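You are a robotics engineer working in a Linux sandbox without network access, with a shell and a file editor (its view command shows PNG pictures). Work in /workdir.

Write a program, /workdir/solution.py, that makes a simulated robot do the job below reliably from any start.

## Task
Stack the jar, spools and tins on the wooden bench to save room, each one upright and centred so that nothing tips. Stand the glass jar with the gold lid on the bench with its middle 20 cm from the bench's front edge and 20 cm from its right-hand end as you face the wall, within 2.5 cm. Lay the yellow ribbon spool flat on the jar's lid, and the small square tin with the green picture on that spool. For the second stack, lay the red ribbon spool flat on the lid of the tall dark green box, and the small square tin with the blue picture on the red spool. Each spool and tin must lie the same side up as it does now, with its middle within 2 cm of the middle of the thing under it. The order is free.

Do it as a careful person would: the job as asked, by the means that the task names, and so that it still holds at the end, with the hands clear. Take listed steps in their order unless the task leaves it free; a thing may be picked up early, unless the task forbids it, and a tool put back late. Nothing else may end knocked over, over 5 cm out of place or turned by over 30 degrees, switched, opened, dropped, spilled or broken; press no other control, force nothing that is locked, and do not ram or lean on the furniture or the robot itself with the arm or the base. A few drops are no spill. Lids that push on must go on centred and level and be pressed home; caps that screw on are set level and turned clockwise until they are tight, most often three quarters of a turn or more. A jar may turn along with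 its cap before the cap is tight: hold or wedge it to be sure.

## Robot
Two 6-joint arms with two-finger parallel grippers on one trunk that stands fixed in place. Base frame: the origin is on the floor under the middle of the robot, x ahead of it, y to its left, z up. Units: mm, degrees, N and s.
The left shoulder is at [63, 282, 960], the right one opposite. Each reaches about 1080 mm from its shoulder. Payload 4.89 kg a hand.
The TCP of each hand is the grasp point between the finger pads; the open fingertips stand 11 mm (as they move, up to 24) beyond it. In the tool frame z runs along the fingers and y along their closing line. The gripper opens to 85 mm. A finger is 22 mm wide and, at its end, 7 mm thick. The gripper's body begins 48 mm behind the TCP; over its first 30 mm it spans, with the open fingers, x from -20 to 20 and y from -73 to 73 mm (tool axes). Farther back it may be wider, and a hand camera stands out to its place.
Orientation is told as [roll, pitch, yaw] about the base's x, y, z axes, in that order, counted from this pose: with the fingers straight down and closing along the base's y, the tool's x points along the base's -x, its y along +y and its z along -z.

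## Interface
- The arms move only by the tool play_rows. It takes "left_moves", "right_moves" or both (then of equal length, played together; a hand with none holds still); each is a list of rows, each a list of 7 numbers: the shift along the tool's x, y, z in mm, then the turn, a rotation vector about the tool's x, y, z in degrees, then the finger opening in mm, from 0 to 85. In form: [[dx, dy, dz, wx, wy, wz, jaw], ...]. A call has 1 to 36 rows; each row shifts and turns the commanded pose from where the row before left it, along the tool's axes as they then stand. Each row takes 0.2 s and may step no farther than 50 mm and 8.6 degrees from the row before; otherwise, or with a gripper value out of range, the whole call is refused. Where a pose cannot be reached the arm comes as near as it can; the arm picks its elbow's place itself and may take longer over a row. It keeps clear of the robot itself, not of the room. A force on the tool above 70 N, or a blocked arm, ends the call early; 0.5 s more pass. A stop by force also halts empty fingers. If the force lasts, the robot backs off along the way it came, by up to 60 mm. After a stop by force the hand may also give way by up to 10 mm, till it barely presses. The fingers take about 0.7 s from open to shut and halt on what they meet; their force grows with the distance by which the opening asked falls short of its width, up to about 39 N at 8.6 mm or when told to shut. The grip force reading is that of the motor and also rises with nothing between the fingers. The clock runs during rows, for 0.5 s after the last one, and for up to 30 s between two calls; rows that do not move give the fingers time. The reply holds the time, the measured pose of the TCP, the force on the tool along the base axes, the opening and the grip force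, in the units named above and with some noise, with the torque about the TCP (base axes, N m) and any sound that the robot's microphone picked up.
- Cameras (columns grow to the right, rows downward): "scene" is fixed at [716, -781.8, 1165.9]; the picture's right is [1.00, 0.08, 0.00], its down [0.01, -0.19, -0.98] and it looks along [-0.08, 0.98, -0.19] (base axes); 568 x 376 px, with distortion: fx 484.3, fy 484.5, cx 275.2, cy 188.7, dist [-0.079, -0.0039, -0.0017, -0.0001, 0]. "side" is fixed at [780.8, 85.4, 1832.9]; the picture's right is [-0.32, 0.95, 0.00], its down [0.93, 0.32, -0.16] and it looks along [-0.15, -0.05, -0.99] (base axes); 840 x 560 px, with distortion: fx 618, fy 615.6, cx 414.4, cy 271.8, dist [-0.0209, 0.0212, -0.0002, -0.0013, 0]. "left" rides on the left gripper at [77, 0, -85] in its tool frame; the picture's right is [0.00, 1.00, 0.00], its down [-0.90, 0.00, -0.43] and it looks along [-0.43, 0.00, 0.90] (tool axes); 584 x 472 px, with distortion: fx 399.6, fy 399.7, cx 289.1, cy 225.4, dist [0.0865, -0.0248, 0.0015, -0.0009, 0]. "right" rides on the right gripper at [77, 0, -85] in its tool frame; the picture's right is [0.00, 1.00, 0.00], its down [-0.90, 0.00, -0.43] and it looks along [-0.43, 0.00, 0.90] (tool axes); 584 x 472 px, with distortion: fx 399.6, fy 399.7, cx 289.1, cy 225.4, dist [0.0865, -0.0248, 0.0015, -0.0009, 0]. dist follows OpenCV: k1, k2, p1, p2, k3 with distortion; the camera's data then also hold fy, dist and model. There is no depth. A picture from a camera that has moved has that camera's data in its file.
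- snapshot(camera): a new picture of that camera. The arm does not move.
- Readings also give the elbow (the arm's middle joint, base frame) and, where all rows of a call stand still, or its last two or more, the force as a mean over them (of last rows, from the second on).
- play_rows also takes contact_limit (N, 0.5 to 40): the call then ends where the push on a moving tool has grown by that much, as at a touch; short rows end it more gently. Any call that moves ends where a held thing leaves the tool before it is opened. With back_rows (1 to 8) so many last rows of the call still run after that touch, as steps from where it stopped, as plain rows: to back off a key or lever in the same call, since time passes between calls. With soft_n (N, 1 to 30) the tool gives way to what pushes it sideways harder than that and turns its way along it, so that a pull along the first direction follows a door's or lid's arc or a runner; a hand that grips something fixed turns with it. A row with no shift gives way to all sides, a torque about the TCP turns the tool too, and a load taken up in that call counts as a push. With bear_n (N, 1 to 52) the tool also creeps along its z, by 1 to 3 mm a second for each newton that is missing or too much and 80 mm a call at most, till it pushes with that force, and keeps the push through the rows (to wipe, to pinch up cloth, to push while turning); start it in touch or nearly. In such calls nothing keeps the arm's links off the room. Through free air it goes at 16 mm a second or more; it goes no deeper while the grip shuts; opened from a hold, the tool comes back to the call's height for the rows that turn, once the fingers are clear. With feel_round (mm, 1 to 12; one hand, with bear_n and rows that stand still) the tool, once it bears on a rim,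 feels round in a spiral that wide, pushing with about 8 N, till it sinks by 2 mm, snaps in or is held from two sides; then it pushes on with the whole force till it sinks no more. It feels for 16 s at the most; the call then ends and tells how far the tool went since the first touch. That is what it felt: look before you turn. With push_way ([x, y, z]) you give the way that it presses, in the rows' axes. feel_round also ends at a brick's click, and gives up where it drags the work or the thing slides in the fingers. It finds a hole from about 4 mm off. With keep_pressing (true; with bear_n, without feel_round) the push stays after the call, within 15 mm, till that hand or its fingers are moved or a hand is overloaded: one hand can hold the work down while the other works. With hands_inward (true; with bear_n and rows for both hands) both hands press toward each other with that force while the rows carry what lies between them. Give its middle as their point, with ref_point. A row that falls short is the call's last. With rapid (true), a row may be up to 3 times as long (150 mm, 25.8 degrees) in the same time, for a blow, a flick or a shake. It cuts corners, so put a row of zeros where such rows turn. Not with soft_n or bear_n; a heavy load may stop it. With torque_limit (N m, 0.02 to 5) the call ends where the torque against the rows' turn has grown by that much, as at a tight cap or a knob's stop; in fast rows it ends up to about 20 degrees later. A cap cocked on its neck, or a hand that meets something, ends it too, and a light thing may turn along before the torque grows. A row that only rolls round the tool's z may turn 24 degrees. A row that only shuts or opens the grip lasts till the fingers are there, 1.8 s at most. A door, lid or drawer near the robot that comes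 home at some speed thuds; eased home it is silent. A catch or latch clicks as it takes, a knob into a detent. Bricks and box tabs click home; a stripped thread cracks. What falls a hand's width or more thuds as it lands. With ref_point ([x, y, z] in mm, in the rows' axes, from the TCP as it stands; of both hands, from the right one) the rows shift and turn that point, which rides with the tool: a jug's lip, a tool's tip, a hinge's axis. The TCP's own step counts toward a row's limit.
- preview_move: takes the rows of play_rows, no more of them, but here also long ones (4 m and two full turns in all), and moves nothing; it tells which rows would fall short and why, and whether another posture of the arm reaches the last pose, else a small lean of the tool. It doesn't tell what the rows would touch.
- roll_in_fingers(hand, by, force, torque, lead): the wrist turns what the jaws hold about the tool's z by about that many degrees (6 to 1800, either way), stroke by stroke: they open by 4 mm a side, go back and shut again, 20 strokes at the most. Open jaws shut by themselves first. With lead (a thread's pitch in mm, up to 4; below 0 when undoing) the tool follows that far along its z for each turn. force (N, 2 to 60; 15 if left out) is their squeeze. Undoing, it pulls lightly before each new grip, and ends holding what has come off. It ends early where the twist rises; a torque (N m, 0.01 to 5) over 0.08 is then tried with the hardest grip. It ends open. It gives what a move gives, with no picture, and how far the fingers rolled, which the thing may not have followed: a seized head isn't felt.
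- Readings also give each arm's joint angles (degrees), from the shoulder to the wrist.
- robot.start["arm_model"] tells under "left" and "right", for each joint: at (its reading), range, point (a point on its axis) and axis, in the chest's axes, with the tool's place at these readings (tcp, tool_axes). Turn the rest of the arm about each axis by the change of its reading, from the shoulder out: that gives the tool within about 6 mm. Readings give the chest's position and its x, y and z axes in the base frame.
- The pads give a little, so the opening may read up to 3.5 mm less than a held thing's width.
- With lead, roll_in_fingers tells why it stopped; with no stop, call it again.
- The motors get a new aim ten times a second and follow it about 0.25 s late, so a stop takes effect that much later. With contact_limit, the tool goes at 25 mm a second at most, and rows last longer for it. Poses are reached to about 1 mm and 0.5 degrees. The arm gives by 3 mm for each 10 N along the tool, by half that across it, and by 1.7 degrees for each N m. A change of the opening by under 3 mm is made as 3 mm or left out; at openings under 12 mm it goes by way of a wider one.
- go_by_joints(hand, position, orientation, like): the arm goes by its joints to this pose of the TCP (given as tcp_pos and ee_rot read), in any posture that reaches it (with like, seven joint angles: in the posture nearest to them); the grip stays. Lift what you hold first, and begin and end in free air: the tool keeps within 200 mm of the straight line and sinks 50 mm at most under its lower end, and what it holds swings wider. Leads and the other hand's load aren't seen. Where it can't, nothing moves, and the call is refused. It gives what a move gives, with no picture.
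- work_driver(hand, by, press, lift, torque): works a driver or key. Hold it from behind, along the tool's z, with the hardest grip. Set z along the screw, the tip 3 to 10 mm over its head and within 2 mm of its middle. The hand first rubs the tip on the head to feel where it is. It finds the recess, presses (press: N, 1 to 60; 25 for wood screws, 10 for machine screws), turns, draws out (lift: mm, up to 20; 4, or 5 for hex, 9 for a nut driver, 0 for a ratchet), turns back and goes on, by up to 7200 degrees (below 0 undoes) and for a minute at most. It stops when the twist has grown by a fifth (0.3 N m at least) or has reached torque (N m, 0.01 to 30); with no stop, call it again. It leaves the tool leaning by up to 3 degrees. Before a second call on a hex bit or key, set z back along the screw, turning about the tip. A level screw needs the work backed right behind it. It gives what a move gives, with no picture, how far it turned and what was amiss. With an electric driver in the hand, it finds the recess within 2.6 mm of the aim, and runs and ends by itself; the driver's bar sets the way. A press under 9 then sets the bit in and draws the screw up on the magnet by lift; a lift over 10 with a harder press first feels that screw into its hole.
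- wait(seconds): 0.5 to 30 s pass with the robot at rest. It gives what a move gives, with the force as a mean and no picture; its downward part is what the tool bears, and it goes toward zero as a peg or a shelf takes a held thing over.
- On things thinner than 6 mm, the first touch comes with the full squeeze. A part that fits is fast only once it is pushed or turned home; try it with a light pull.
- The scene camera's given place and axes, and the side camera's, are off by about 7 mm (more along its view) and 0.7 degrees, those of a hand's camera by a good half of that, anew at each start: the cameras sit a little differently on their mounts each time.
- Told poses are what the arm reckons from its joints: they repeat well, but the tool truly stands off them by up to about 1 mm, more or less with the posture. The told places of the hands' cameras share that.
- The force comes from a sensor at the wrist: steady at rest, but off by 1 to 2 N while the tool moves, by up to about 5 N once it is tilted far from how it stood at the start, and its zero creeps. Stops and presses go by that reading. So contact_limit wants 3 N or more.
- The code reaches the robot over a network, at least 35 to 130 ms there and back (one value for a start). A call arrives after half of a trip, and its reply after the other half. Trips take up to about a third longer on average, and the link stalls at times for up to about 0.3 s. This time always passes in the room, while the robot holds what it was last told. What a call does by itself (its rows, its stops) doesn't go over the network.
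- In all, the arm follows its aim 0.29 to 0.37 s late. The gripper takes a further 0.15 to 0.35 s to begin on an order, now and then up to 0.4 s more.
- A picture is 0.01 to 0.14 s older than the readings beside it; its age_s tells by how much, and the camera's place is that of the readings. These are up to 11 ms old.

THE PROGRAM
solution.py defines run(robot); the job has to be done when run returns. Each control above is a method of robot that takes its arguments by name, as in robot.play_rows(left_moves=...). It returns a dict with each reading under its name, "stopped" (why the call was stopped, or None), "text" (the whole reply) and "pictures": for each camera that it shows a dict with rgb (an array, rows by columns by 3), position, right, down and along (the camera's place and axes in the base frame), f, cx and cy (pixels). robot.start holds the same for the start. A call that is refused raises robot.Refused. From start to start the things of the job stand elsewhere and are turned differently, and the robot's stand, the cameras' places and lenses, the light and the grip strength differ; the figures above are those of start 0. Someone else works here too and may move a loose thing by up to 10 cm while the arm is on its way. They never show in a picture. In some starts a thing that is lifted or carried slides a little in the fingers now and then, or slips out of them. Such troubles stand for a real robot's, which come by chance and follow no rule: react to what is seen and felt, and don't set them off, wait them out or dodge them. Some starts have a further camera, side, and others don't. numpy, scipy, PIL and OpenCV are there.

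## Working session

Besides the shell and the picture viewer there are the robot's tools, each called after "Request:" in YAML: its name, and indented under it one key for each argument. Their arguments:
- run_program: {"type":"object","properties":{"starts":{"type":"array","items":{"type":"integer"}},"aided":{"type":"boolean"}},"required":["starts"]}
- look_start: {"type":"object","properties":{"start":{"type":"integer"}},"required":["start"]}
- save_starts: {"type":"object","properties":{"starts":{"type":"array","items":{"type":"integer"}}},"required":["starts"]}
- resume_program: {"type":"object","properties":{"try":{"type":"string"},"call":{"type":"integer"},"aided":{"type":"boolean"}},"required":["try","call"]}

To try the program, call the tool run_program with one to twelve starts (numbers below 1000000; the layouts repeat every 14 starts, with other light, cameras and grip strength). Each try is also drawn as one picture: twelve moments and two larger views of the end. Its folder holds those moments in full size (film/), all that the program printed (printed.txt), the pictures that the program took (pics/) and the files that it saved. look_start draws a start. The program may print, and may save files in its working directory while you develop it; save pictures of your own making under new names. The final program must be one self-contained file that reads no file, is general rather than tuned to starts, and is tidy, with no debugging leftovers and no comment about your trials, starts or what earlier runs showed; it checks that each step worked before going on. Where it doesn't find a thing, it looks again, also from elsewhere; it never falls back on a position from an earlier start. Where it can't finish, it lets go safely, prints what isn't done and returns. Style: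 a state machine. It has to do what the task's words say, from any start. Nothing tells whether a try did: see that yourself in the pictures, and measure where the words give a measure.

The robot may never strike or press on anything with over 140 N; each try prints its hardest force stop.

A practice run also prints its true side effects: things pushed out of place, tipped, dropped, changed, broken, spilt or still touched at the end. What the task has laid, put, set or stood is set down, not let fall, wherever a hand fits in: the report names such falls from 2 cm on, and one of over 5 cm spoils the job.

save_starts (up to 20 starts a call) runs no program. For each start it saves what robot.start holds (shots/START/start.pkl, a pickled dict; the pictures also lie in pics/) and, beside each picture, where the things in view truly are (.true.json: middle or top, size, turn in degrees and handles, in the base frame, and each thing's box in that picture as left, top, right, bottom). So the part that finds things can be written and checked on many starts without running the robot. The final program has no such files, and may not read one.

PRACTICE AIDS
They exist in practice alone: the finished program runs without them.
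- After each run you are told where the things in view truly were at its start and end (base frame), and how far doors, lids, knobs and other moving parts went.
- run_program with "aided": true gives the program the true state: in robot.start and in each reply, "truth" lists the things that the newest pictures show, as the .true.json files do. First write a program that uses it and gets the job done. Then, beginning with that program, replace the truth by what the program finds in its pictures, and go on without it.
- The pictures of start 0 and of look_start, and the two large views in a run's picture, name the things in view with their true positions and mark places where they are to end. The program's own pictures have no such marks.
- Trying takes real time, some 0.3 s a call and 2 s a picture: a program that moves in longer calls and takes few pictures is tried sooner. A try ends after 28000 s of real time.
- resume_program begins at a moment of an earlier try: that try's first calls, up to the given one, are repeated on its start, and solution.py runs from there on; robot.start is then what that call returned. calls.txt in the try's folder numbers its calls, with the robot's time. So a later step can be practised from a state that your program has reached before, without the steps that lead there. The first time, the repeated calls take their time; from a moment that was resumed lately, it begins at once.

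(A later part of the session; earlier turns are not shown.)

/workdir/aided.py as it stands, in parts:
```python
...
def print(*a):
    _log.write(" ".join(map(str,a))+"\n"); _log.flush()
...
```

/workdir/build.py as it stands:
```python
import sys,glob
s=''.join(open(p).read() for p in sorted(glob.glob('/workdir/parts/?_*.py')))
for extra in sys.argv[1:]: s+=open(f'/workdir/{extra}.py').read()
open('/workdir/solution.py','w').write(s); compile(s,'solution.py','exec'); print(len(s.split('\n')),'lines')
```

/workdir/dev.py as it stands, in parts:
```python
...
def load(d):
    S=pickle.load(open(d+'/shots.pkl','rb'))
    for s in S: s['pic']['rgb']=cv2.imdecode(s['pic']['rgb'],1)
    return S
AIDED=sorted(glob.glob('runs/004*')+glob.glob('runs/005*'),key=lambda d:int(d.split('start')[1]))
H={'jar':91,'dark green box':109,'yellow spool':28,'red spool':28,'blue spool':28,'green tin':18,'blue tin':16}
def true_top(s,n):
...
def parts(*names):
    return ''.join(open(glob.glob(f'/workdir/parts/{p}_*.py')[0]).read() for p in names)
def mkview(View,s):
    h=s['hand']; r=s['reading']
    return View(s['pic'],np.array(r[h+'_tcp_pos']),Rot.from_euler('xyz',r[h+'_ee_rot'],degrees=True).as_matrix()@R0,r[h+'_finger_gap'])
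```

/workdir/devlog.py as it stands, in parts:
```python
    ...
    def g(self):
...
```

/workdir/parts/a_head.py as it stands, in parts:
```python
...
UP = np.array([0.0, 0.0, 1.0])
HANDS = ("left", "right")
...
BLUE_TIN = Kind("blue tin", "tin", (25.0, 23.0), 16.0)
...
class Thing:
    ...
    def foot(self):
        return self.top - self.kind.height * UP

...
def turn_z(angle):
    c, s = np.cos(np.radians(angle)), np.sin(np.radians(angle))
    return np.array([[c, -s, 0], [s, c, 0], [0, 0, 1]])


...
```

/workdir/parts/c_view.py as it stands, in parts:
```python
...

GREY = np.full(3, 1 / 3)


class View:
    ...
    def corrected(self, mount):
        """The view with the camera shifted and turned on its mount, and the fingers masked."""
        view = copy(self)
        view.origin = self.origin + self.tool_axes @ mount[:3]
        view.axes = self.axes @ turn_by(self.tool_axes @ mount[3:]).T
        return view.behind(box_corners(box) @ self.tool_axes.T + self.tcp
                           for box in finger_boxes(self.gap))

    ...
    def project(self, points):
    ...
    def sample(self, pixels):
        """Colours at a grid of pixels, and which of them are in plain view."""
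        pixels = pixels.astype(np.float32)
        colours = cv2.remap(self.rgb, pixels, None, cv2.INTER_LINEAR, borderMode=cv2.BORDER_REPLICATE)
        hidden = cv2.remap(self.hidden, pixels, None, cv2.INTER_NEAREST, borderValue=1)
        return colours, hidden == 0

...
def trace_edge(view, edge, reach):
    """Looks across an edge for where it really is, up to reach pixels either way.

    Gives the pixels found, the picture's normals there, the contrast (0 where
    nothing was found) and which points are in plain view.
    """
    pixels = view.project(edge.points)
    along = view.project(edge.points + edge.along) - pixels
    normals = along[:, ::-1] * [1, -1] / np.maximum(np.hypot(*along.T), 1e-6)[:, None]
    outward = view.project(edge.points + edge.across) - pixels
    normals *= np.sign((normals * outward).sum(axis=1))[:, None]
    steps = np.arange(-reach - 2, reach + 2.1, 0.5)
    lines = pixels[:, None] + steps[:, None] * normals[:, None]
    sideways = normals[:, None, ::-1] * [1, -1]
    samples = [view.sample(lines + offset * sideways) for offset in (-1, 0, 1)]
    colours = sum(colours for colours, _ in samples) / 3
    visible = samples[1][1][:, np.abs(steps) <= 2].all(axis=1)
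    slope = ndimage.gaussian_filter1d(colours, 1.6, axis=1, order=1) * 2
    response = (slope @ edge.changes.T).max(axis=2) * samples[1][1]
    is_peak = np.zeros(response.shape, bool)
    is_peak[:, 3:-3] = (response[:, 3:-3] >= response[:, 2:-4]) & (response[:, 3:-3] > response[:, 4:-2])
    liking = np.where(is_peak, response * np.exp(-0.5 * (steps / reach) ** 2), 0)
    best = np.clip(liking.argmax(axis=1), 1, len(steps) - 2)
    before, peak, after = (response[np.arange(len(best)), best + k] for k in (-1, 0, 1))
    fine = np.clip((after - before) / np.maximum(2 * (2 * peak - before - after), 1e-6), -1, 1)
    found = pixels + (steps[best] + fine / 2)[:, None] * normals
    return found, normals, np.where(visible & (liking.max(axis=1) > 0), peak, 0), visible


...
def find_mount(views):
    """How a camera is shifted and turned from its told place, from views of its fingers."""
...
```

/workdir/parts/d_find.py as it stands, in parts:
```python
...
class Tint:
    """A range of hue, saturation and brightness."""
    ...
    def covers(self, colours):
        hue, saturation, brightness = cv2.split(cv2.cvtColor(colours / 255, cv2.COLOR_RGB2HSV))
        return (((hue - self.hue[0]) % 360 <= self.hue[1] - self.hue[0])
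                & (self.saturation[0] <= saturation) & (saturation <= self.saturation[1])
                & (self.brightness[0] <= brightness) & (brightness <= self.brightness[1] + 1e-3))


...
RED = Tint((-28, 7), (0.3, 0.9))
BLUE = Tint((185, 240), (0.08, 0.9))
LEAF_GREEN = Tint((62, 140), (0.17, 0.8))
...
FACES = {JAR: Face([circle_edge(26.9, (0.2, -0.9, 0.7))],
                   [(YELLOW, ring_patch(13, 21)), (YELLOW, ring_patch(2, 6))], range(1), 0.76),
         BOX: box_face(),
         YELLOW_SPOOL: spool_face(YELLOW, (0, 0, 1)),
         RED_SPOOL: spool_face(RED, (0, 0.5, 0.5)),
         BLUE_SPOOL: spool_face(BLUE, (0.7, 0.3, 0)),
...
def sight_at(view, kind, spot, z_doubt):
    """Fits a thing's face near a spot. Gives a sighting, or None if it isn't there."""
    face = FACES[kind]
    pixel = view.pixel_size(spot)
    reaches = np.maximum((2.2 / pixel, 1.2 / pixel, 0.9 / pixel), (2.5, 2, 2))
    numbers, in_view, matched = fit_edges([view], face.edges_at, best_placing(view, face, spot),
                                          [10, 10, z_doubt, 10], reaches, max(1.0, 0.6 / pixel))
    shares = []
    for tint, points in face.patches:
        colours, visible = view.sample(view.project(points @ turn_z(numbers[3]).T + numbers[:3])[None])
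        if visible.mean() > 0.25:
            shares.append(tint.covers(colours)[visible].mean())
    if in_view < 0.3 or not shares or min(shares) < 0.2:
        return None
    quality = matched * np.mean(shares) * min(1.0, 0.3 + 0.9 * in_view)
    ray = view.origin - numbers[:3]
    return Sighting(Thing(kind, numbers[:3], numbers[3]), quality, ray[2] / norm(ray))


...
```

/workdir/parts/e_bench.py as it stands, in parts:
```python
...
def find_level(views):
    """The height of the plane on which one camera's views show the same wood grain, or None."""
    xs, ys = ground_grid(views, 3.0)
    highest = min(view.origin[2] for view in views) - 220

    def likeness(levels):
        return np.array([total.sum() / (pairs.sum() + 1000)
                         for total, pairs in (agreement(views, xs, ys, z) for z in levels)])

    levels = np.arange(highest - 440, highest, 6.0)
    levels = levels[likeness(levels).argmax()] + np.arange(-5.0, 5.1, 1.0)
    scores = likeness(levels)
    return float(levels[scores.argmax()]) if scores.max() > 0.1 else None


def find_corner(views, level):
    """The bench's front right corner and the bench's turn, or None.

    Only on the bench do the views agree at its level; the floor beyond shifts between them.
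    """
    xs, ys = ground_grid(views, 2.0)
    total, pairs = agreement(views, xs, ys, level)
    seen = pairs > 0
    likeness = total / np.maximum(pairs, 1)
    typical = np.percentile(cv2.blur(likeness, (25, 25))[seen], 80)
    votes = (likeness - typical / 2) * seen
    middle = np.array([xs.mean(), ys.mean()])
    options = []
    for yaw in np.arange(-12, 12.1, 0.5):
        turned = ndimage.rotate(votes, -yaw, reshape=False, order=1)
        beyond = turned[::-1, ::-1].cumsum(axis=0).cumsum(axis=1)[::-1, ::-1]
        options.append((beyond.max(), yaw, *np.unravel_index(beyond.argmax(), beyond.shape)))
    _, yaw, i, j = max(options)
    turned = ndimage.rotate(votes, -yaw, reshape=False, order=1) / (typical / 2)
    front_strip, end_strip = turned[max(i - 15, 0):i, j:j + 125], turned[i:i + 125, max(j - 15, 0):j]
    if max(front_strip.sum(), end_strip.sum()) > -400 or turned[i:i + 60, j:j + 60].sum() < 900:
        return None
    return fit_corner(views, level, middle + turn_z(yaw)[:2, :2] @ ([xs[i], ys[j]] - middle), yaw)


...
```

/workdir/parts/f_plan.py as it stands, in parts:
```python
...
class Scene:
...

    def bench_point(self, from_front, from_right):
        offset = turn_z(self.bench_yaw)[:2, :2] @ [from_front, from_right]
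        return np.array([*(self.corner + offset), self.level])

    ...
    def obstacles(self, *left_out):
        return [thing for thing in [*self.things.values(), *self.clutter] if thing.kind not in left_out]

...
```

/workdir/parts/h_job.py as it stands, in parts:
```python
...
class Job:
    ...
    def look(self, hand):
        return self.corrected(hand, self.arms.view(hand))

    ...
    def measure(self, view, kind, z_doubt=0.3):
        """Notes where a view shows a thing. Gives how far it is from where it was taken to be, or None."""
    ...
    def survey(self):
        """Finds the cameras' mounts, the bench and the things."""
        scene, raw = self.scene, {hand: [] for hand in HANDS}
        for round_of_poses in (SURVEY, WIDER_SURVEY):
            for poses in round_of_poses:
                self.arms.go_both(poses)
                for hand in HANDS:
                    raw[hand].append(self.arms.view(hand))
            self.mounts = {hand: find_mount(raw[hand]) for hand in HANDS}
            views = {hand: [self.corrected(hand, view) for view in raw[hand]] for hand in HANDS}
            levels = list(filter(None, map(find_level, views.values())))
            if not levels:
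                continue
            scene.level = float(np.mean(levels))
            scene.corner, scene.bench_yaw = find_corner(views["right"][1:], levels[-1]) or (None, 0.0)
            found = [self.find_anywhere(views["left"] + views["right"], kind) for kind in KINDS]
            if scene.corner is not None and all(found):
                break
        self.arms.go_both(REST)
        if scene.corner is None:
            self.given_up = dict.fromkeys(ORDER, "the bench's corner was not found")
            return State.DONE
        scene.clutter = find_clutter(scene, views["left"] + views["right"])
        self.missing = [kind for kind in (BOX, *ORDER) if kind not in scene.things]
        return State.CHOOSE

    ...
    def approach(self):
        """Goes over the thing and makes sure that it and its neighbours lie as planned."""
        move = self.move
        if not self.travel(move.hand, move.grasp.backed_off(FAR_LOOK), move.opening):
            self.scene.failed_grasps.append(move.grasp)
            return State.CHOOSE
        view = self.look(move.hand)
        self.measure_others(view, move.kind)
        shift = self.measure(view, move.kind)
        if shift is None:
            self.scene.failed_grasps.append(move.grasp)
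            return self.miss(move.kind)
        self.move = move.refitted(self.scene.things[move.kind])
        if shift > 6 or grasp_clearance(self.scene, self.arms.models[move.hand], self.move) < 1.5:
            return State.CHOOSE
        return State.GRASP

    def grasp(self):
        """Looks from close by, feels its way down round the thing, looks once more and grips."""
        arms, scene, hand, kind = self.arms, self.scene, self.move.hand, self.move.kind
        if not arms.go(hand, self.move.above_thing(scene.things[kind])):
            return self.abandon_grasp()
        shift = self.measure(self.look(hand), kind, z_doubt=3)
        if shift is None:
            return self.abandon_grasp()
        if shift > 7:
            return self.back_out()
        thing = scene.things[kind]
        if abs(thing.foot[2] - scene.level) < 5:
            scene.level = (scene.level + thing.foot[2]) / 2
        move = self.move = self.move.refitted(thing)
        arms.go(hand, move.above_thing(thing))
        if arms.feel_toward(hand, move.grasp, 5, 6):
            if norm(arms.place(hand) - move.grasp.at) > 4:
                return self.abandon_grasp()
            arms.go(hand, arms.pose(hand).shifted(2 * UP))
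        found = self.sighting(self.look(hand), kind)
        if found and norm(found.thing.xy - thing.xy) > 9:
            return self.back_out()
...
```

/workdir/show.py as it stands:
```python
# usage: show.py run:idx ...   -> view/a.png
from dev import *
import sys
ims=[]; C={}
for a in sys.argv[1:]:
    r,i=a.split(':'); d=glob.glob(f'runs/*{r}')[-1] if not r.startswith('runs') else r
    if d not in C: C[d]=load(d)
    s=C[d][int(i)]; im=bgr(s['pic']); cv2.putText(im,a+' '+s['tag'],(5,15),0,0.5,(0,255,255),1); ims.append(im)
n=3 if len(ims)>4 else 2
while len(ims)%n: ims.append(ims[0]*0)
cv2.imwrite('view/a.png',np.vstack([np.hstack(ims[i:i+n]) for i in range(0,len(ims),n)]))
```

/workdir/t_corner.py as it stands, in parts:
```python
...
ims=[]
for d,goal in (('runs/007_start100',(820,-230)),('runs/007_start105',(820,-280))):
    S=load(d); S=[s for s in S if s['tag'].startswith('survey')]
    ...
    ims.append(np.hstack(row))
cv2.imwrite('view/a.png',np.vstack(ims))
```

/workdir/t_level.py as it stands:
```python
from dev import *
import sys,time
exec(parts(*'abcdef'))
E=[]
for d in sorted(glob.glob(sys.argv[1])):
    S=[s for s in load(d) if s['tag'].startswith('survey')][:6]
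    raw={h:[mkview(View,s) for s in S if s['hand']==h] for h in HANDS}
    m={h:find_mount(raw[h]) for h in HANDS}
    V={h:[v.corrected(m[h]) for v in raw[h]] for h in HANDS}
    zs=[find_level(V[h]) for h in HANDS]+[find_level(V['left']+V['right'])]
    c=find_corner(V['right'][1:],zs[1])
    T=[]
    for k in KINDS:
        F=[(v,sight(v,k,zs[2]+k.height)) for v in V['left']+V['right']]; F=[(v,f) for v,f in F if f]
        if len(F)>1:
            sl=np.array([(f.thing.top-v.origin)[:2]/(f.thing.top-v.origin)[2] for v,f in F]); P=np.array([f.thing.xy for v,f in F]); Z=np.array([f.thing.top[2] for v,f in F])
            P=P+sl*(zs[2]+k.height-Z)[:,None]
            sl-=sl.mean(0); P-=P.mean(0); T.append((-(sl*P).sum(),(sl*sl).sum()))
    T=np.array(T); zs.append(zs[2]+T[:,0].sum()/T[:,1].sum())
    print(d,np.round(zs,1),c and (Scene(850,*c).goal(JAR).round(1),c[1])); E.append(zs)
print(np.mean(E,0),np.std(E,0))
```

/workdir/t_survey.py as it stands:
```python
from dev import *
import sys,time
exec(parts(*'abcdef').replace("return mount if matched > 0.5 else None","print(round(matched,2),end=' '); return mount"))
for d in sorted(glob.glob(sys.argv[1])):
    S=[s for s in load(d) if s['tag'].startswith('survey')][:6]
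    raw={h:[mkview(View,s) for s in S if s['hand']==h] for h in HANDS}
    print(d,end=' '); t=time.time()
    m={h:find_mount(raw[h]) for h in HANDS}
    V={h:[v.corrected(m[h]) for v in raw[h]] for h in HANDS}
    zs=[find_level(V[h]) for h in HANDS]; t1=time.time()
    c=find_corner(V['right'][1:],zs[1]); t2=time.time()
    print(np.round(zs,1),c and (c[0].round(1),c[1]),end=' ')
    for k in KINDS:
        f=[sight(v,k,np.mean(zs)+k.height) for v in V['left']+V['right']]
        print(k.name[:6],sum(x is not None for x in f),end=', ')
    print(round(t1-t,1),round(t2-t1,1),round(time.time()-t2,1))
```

```bash
cd /workdir && cat > t_blue.py <<'EOF'
from dev import *
src=parts(*'abcdef').replace("    if in_view < 0.3 or not shares","    DBG.append((numbers.round(1),round(in_view,2),round(matched,2),np.round(shares,2)))\n    if in_view < 0.3 or not shares")
DBG=[]
exec(src)
ims=[]
for d,idx in (('runs/007_start105',(35,37,39,42,44,36)),('runs/007_start111',(31,))):
    S=load(d); m={h:find_mount([mkview(View,s) for s in S if s['tag'].startswith('survey') and s['hand']==h]) for h in HANDS}
    for i in idx:
        s=S[i]; v=mkview(View,s).corrected(m[s['hand']]); top,yaw=S[idx[0]]['things']['blue tin']; top=np.array([*top[:2],866.])
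        DBG.clear(); f=sight_at(v,BLUE_TIN,top,2); print(d,i,S[idx[0]]['things']['blue tin'][0][2],DBG)
        n=DBG[0][0]; g=np.arange(-32,32,.25); c,_=v.sample(v.project(np.stack(np.broadcast_arrays(g[:,None],g,0),-1)@turn_z(n[3]).T+n[:3]))
        hsv=cv2.cvtColor(c/255,cv2.COLOR_RGB2HSV)[128-60:128+60,128-52:128+52]; print('   hue',np.percentile(hsv[...,0],[5,25,50,75,95]).round(),'sat',np.percentile(hsv[...,1],[5,25,50,75,95]).round(2))
        im=c.astype(np.uint8)[...,::-1].copy()
        for e in FACES[BLUE_TIN].edges:
            for p in e.points: cv2.circle(im,(int(p[1]*4+128),int(p[0]*4+128)),1,(0,0,255),-1)
        ims.append(im)
cv2.imwrite('view/a.png',np.hstack(ims))
EOF
python3 t_blue.py; for s in 100 101 110; do echo == $s; grep -B3 -A8 "carry -> CHECK" runs/007_start$s/log.txt | cut -c1-190; done
```

```text
runs/007_start105 35 863.8232828487088 [(array([803.3, 273. , 869.6,  91.4]), np.float64(1.0), np.float64(0.59), array([0.36]))]
   hue [175. 180. 183. 199. 218.] sat [0.   0.03 0.1  0.19 0.29]
runs/007_start105 37 863.8232828487088 [(array([807. , 274.7, 870.2,  91.8]), np.float64(1.0), np.float64(0.86), array([0.2]))]
   hue [120. 180. 180. 189. 212.] sat [0.   0.02 0.09 0.17 0.28]
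runs/007_start105 39 863.8232828487088 [(array([806.9, 272.2, 869. ,  91.3]), np.float64(1.0), np.float64(0.59), array([0.04]))]
   hue [  0. 156. 180. 186. 300.] sat [0.   0.   0.   0.04 0.14]
runs/007_start105 42 863.8232828487088 [(array([806.8, 274.6, 869.8,  91.7]), np.float64(1.0), np.float64(0.88), array([0.4]))]
   hue [178. 180. 183. 197. 216.] sat [0.   0.05 0.13 0.2  0.31]
runs/007_start105 44 863.8232828487088 [(array([806.5, 272. , 868.1,  91.5]), np.float64(1.0), np.float64(0.66), array([0.08]))]
   hue [  0. 179. 180. 187. 271.] sat [0.   0.   0.02 0.08 0.19]
runs/007_start105 36 863.8232828487088 [(array([806. , 272.1, 866.5,  91.9]), np.float64(1.0), np.float64(0.93), array([0.92]))]
   hue [188. 201. 208. 215. 221.] sat [0.07 0.15 0.22 0.28 0.36]
runs/007_start111 31 861.4515898011782 [(array([814.2, 362. , 865.8,  27.5]), np.float64(1.0), np.float64(0.84), array([0.72]))]
   hue [180. 190. 203. 212. 218.] sat [0.01 0.07 0.16 0.24 0.34]
== 100
      rows 1 left t213.1 at [860.7, 291.9, 876.2] gap 46.1 F [0.2, 0.6, 0.1]  
t213.1 grasp -> CARRY cpu0.2
      rows 34 left t215.5 at [860.6, 291.6, 996.1] gap 29.3 F [-0.2, 0.0, -0.3] stopped in row 10 (left hand): the held thing left the tool; the commanded pose is now the measured one 
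t215.5 carry -> CHECK_GRIP cpu0.1
      rows 1 left t216.4 at [860.7, 291.7, 995.9] gap 0.0 F [-0.1, 0.1, -0.6]  
      rows 2 left t217.6 at [860.5, 291.5, 1026.0] gap 0.0 F [0.1, 0.4, -0.5]  
t217.6 check_grip -> CHOOSE cpu0.0
t217.6 choose -> SEARCH cpu0.0
      rows 29 left t224.1 at [807.2, 287.3, 1120.2] gap 85.2 F [0.1, 0.3, -0.6]  
    pic 34 left
    see red spool [868.5, 169.7, 987.5] y2 q0.80 s0.76 shift 0.6
t224.1 search -> CHOOSE cpu3.1
== 101
      rows 1 left t181.2 at [852.6, 368.8, 869.8] gap 71.0 F [0.0, 0.6, 0.1]  
t181.2 grasp -> CARRY cpu0.1
      rows 25 left t184.4 at [880.1, 243.6, 968.1] gap 58.5 F [-0.1, 0.4, -0.3] stopped in row 14 (left hand): the held thing left the tool; the commanded pose is now the measured one 
t184.4 carry -> CHECK_GRIP cpu0.1
      rows 1 left t185.3 at [880.5, 243.1, 967.7] gap 0.0 F [0.1, 0.5, 0.2]  
      rows 2 left t186.3 at [880.6, 243.3, 997.8] gap 0.0 F [0.7, -0.3, -0.3]  
t186.3 check_grip -> CHOOSE cpu0.0
t186.3 choose -> SEARCH cpu0.0
      rows 8 left t188.6 at [829.0, 246.2, 1119.0] gap 84.6 F [0.6, 0.3, 0.0]  
    pic 29 left
    see dark green box [869.2, 120.5, 957.4] y180 q0.79 s0.81 shift 1.3
t188.6 search -> CHOOSE cpu1.5
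== 110
      rows 1 left t208.9 at [825.7, 373.7, 875.9] gap 45.9 F [0.1, 0.7, 0.9]  
t208.9 grasp -> CARRY cpu0.2
      rows 25 left t211.8 at [880.6, 312.6, 948.6] gap 0.0 F [0.4, 0.3, 0.8] stopped in row 11 (left hand): the held thing left the tool; the commanded pose is now the measured one 
t211.8 carry -> CHECK_GRIP cpu0.1
      rows 1 left t212.8 at [881.0, 312.6, 948.7] gap 0.0 F [0.4, 0.5, 0.7]  
      rows 3 left t214.1 at [880.8, 312.7, 989.4] gap 0.0 F [0.7, 0.2, 0.1]  
t214.1 check_grip -> CHOOSE cpu0.0
t214.1 choose -> SEARCH cpu0.0
      rows 19 left t218.6 at [830.9, 307.5, 1120.0] gap 85.2 F [0.7, 0.0, 0.2]  
    pic 34 left
    see red spool [870.0, 172.4, 987.3] y-5 q0.87 s0.78 shift 1.0
t218.6 search -> CHOOSE cpu3.1
```

View /workdir/view/a.png

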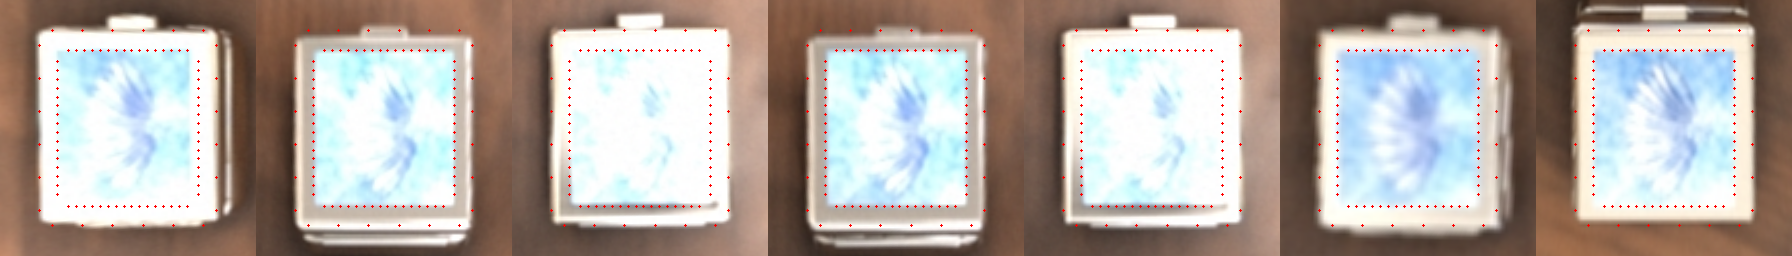

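```bash
cd /workdir && python3 - <<'EOF'
def sub(p,*pairs):
    s=open(p).read()
    for a,b in pairs:
        assert s.count(a)==1,(p,a,s.count(a))
        s=s.replace(a,b)
    open(p,'w').write(s)
sub('parts/c_view.py',
('GREY = np.full(3, 1 / 3)\n','GREY = np.full(3, 1 / 3)\nGLARE = 238     # a pixel that is this bright in red, green and blue tells nothing\n'),
('''    visible = samples[1][1][:, np.abs(steps) <= 2].all(axis=1)
''','''    close = np.abs(steps) <= 2
    visible = samples[1][1][:, close].all(axis=1) & (colours[:, close].min(axis=(1, 2)) < GLARE)
'''))
sub('parts/d_find.py',
('BLUE = Tint((185, 240), (0.08, 0.9))','BLUE = Tint((172, 240), (0.06, 0.9))'),
('''            shares.append(tint.covers(colours)[visible].mean())
''','''            shares.append(np.maximum(tint.covers(colours), 0.6 * (colours.min(axis=2) > GLARE))[visible].mean())
'''))
sub('parts/f_plan.py',
('''    def bench_point(self''','''    def correct_level(self, change):
        """Raises the bench, and all that is known to be on it."""
        self.level += change
        for thing in self.obstacles():
            thing.top = thing.top + change * UP

    def bench_point(self'''))
sub('parts/h_job.py',
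('''            levels = list(filter(None, map(find_level, views.values())))
            if not levels:
                continue
            scene.level = float(np.mean(levels))
            scene.corner, scene.bench_yaw = find_corner(views["right"][1:], levels[-1]) or (None, 0.0)
''','''            scene.level = find_level(views["left"] + views["right"])
            if scene.level is None:
                continue
            scene.corner, scene.bench_yaw = find_corner(views["right"][1:]) or (None, 0.0)
'''),
('''        shift = self.measure(view, move.kind)
        if shift is None:
            self.scene.failed''','''        shift = self.measure(view, move.kind, z_doubt=1)
        if shift is None:
            self.scene.failed'''),
('''        shift = self.measure(self.look(hand), kind, z_doubt=3)
''','''        shift = self.measure(self.look(hand), kind, z_doubt=3 if kind.is_round else 0.5)
'''),
('''        if abs(thing.foot[2] - scene.level) < 5:
            scene.level = (scene.level + thing.foot[2]) / 2
''','''        if kind.is_round and abs(thing.foot[2] - scene.level) < 6:
            scene.correct_level(thing)
'''))
sub('parts/f_plan.py',
('''    def correct_level(self, change):
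        """Raises the bench, and all that is known to be on it."""
        self.level += change
        for thing in self.obstacles():
            thing.top = thing.top + change * UP
''','''    def correct_level(self, measured):
        """Corrects the height of the bench, and of what stands on it, by a thing measured from close by."""
        change = 0.7 * (measured.foot[2] - self.level)
        for thing in self.obstacles(measured.kind):
            if abs(thing.foot[2] - self.level) < 6:
                thing.top[2] = self.level + change + thing.kind.height
        self.level += change
'''))
sub('parts/e_bench.py',
('''def find_corner(views, level):
    """The bench's front right corner and the bench's turn, or None.

    Only on the bench do the views agree at its level; the floor beyond shifts between them.
    """
''','''def find_corner(views):
    """The bench's front right corner and the bench's turn, or None.

    Only on the bench do the views agree at its level; the floor beyond shifts between them.
    """
    level = find_level(views)
    if level is None:
        return None
'''),
("on which one camera's views show","on which the views show"))
open('edit.py','w').write('''def sub(p,*pairs):
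    s=open('/workdir/'+p).read()
    for a,b in pairs:
        assert s.count(a)==1,(p,a,s.count(a))
        s=s.replace(a,b)
    open('/workdir/'+p,'w').write(s)
''')
EOF
python3 t_blue.py | grep -v hue; sed -i "s/find_corner(V\['right'\]\[1:\],zs\[1\])/find_corner(V['right'][1:])/" t_level.py t_survey.py; python3 t_level.py 'runs/007*'; cat t_det.py
```

```text
runs/007_start105 35 863.8232828487088 [(array([803.1, 273. , 869.8,  91.2]), np.float64(0.59), np.float64(0.94), array([0.9]))]
runs/007_start105 37 863.8232828487088 [(array([807. , 274.7, 870.2,  91.9]), np.float64(1.0), np.float64(0.86), array([0.86]))]
runs/007_start105 39 863.8232828487088 [(array([806.9, 272.2, 869. ,  91.3]), np.float64(0.62), np.float64(0.89), array([0.66]))]
runs/007_start105 42 863.8232828487088 [(array([806.8, 274.6, 869.8,  91.7]), np.float64(1.0), np.float64(0.88), array([0.94]))]
runs/007_start105 44 863.8232828487088 [(array([806.5, 272. , 868.1,  91.5]), np.float64(0.68), np.float64(0.93), array([0.73]))]
runs/007_start105 36 863.8232828487088 [(array([806. , 272.1, 866.5,  91.9]), np.float64(1.0), np.float64(0.93), array([0.98]))]
runs/007_start111 31 861.4515898011782 [(array([814.2, 362. , 865.8,  27.5]), np.float64(1.0), np.float64(0.84), array([0.92]))]
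runs/007_start100 [850.3 847.9 849.9 850.1] (array([ 816., -228.,  850.]), np.float64(0.5))
runs/007_start101 [850.1 849.3 850.3 848.8] (array([ 815.3, -276.7,  850. ]), np.float64(0.5))
runs/007_start102 [850.1 845.9 849.9 849.5] (array([ 815.6, -326.9,  850. ]), np.float64(-0.25))
runs/007_start103 [848.3 848.  849.  849.2] (array([ 814.8, -278.6,  850. ]), np.float64(0.25))
runs/007_start104 [855.3 850.9 851.9 849.1] (array([ 864.7, -227.7,  850. ]), np.float64(0.25))
runs/007_start105 [852.2 843.2 847.2 850.5] (array([ 814.6, -281.1,  850. ]), np.float64(0.25))
runs/007_start106 [850.8 848.2 849.2 848.8] (array([ 816.8, -277.4,  850. ]), np.float64(0.25))
runs/007_start107 [851.8 852.3 851.3 850.1] (array([ 814.7, -328.4,  850. ]), np.float64(0.25))
runs/007_start108 [850.2 848.3 849.3 849.5] (array([ 863.9, -277.9,  850. ]), np.float64(0.25))
runs/007_start109 [851.6 848.9 849.6 848.5] (array([ 815.4, -330.3,  850. ]), np.float64(0.25))
runs/007_start110 [851.1 855.  853.  848.8] (array([ 816.4, -226.2,  850. ]), np.float64(0.25))
runs/007_start111 [849.6 845.9 849.6 850.4] (array([ 815.9, -327.6,  850. ]), np.float64(0.0))
[850.96605475 848.65523779 850.03186521 849.4414934 ] [1.66353114 2.95580218 1.42055402 0.66352354]
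from dev import *
import time,sys
from multiprocessing import Pool
exec(parts(*'abcd'))
cal=pickle.load(open('padcal.pkl','rb'))
def one(d):
    out=[]
    for i,s in enumerate(load(d)):
        w=s['tag'].split(' ',1)
        if w[0] in('lost',): continue
        v=mkview(View,s).corrected(cal[d,s['hand']])
        T={k:Thing(k,*true_top(s,k.name)) for k in KINDS if k.name in s['truth']}
        for k in T:
            if s['truth'][k.name]['tilt']>5: continue
            if w[0] not in('survey','far','final') and not(k.name==w[1] or (w[0]=='support' and any(SUPPORT[m]==k and m.name==w[1] for m in SUPPORT))): continue
            others=[] if w[0]=='survey' else list(T.values())
            t=time.time(); f=sight(v,k,T[k].top[2],others,T[k].top+[3,-2,0] if w[0] in('at','lifted','over','opened') or (w[0]=='support' and w[1]==k.name) else None); t=time.time()-t
            vv=v.behind(o.corners_above(T[k].top[2]) for o in T.values() if o.top[2]>T[k].top[2]+4)
            vis=vv.sample(vv.project(np.vstack([e.points for e in FACES[k].edges_at([*T[k].top,T[k].yaw])]))[None])[1].mean()
            out.append(dict(d=d,i=i,tag=w[0],own=len(w)>1 and w[1]==k.name,k=k.name,vis=vis,t=t,q=f.quality if f else 0,dbg=f.dbg if f else None,err=f.thing.top-T[k].top if f else None,yaw=wrap(f.thing.yaw-T[k].yaw,180) if f and not k.is_round else 0))
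    return out
if __name__=='__main__':
    cv2.setNumThreads(1)
    with Pool(2) as p: R=sum(p.map(one,AIDED),[])
    pickle.dump(R,open('det.pkl','wb'))
```

```bash
cd /workdir && python3 build.py devlog
```

```text
1712 lines
```

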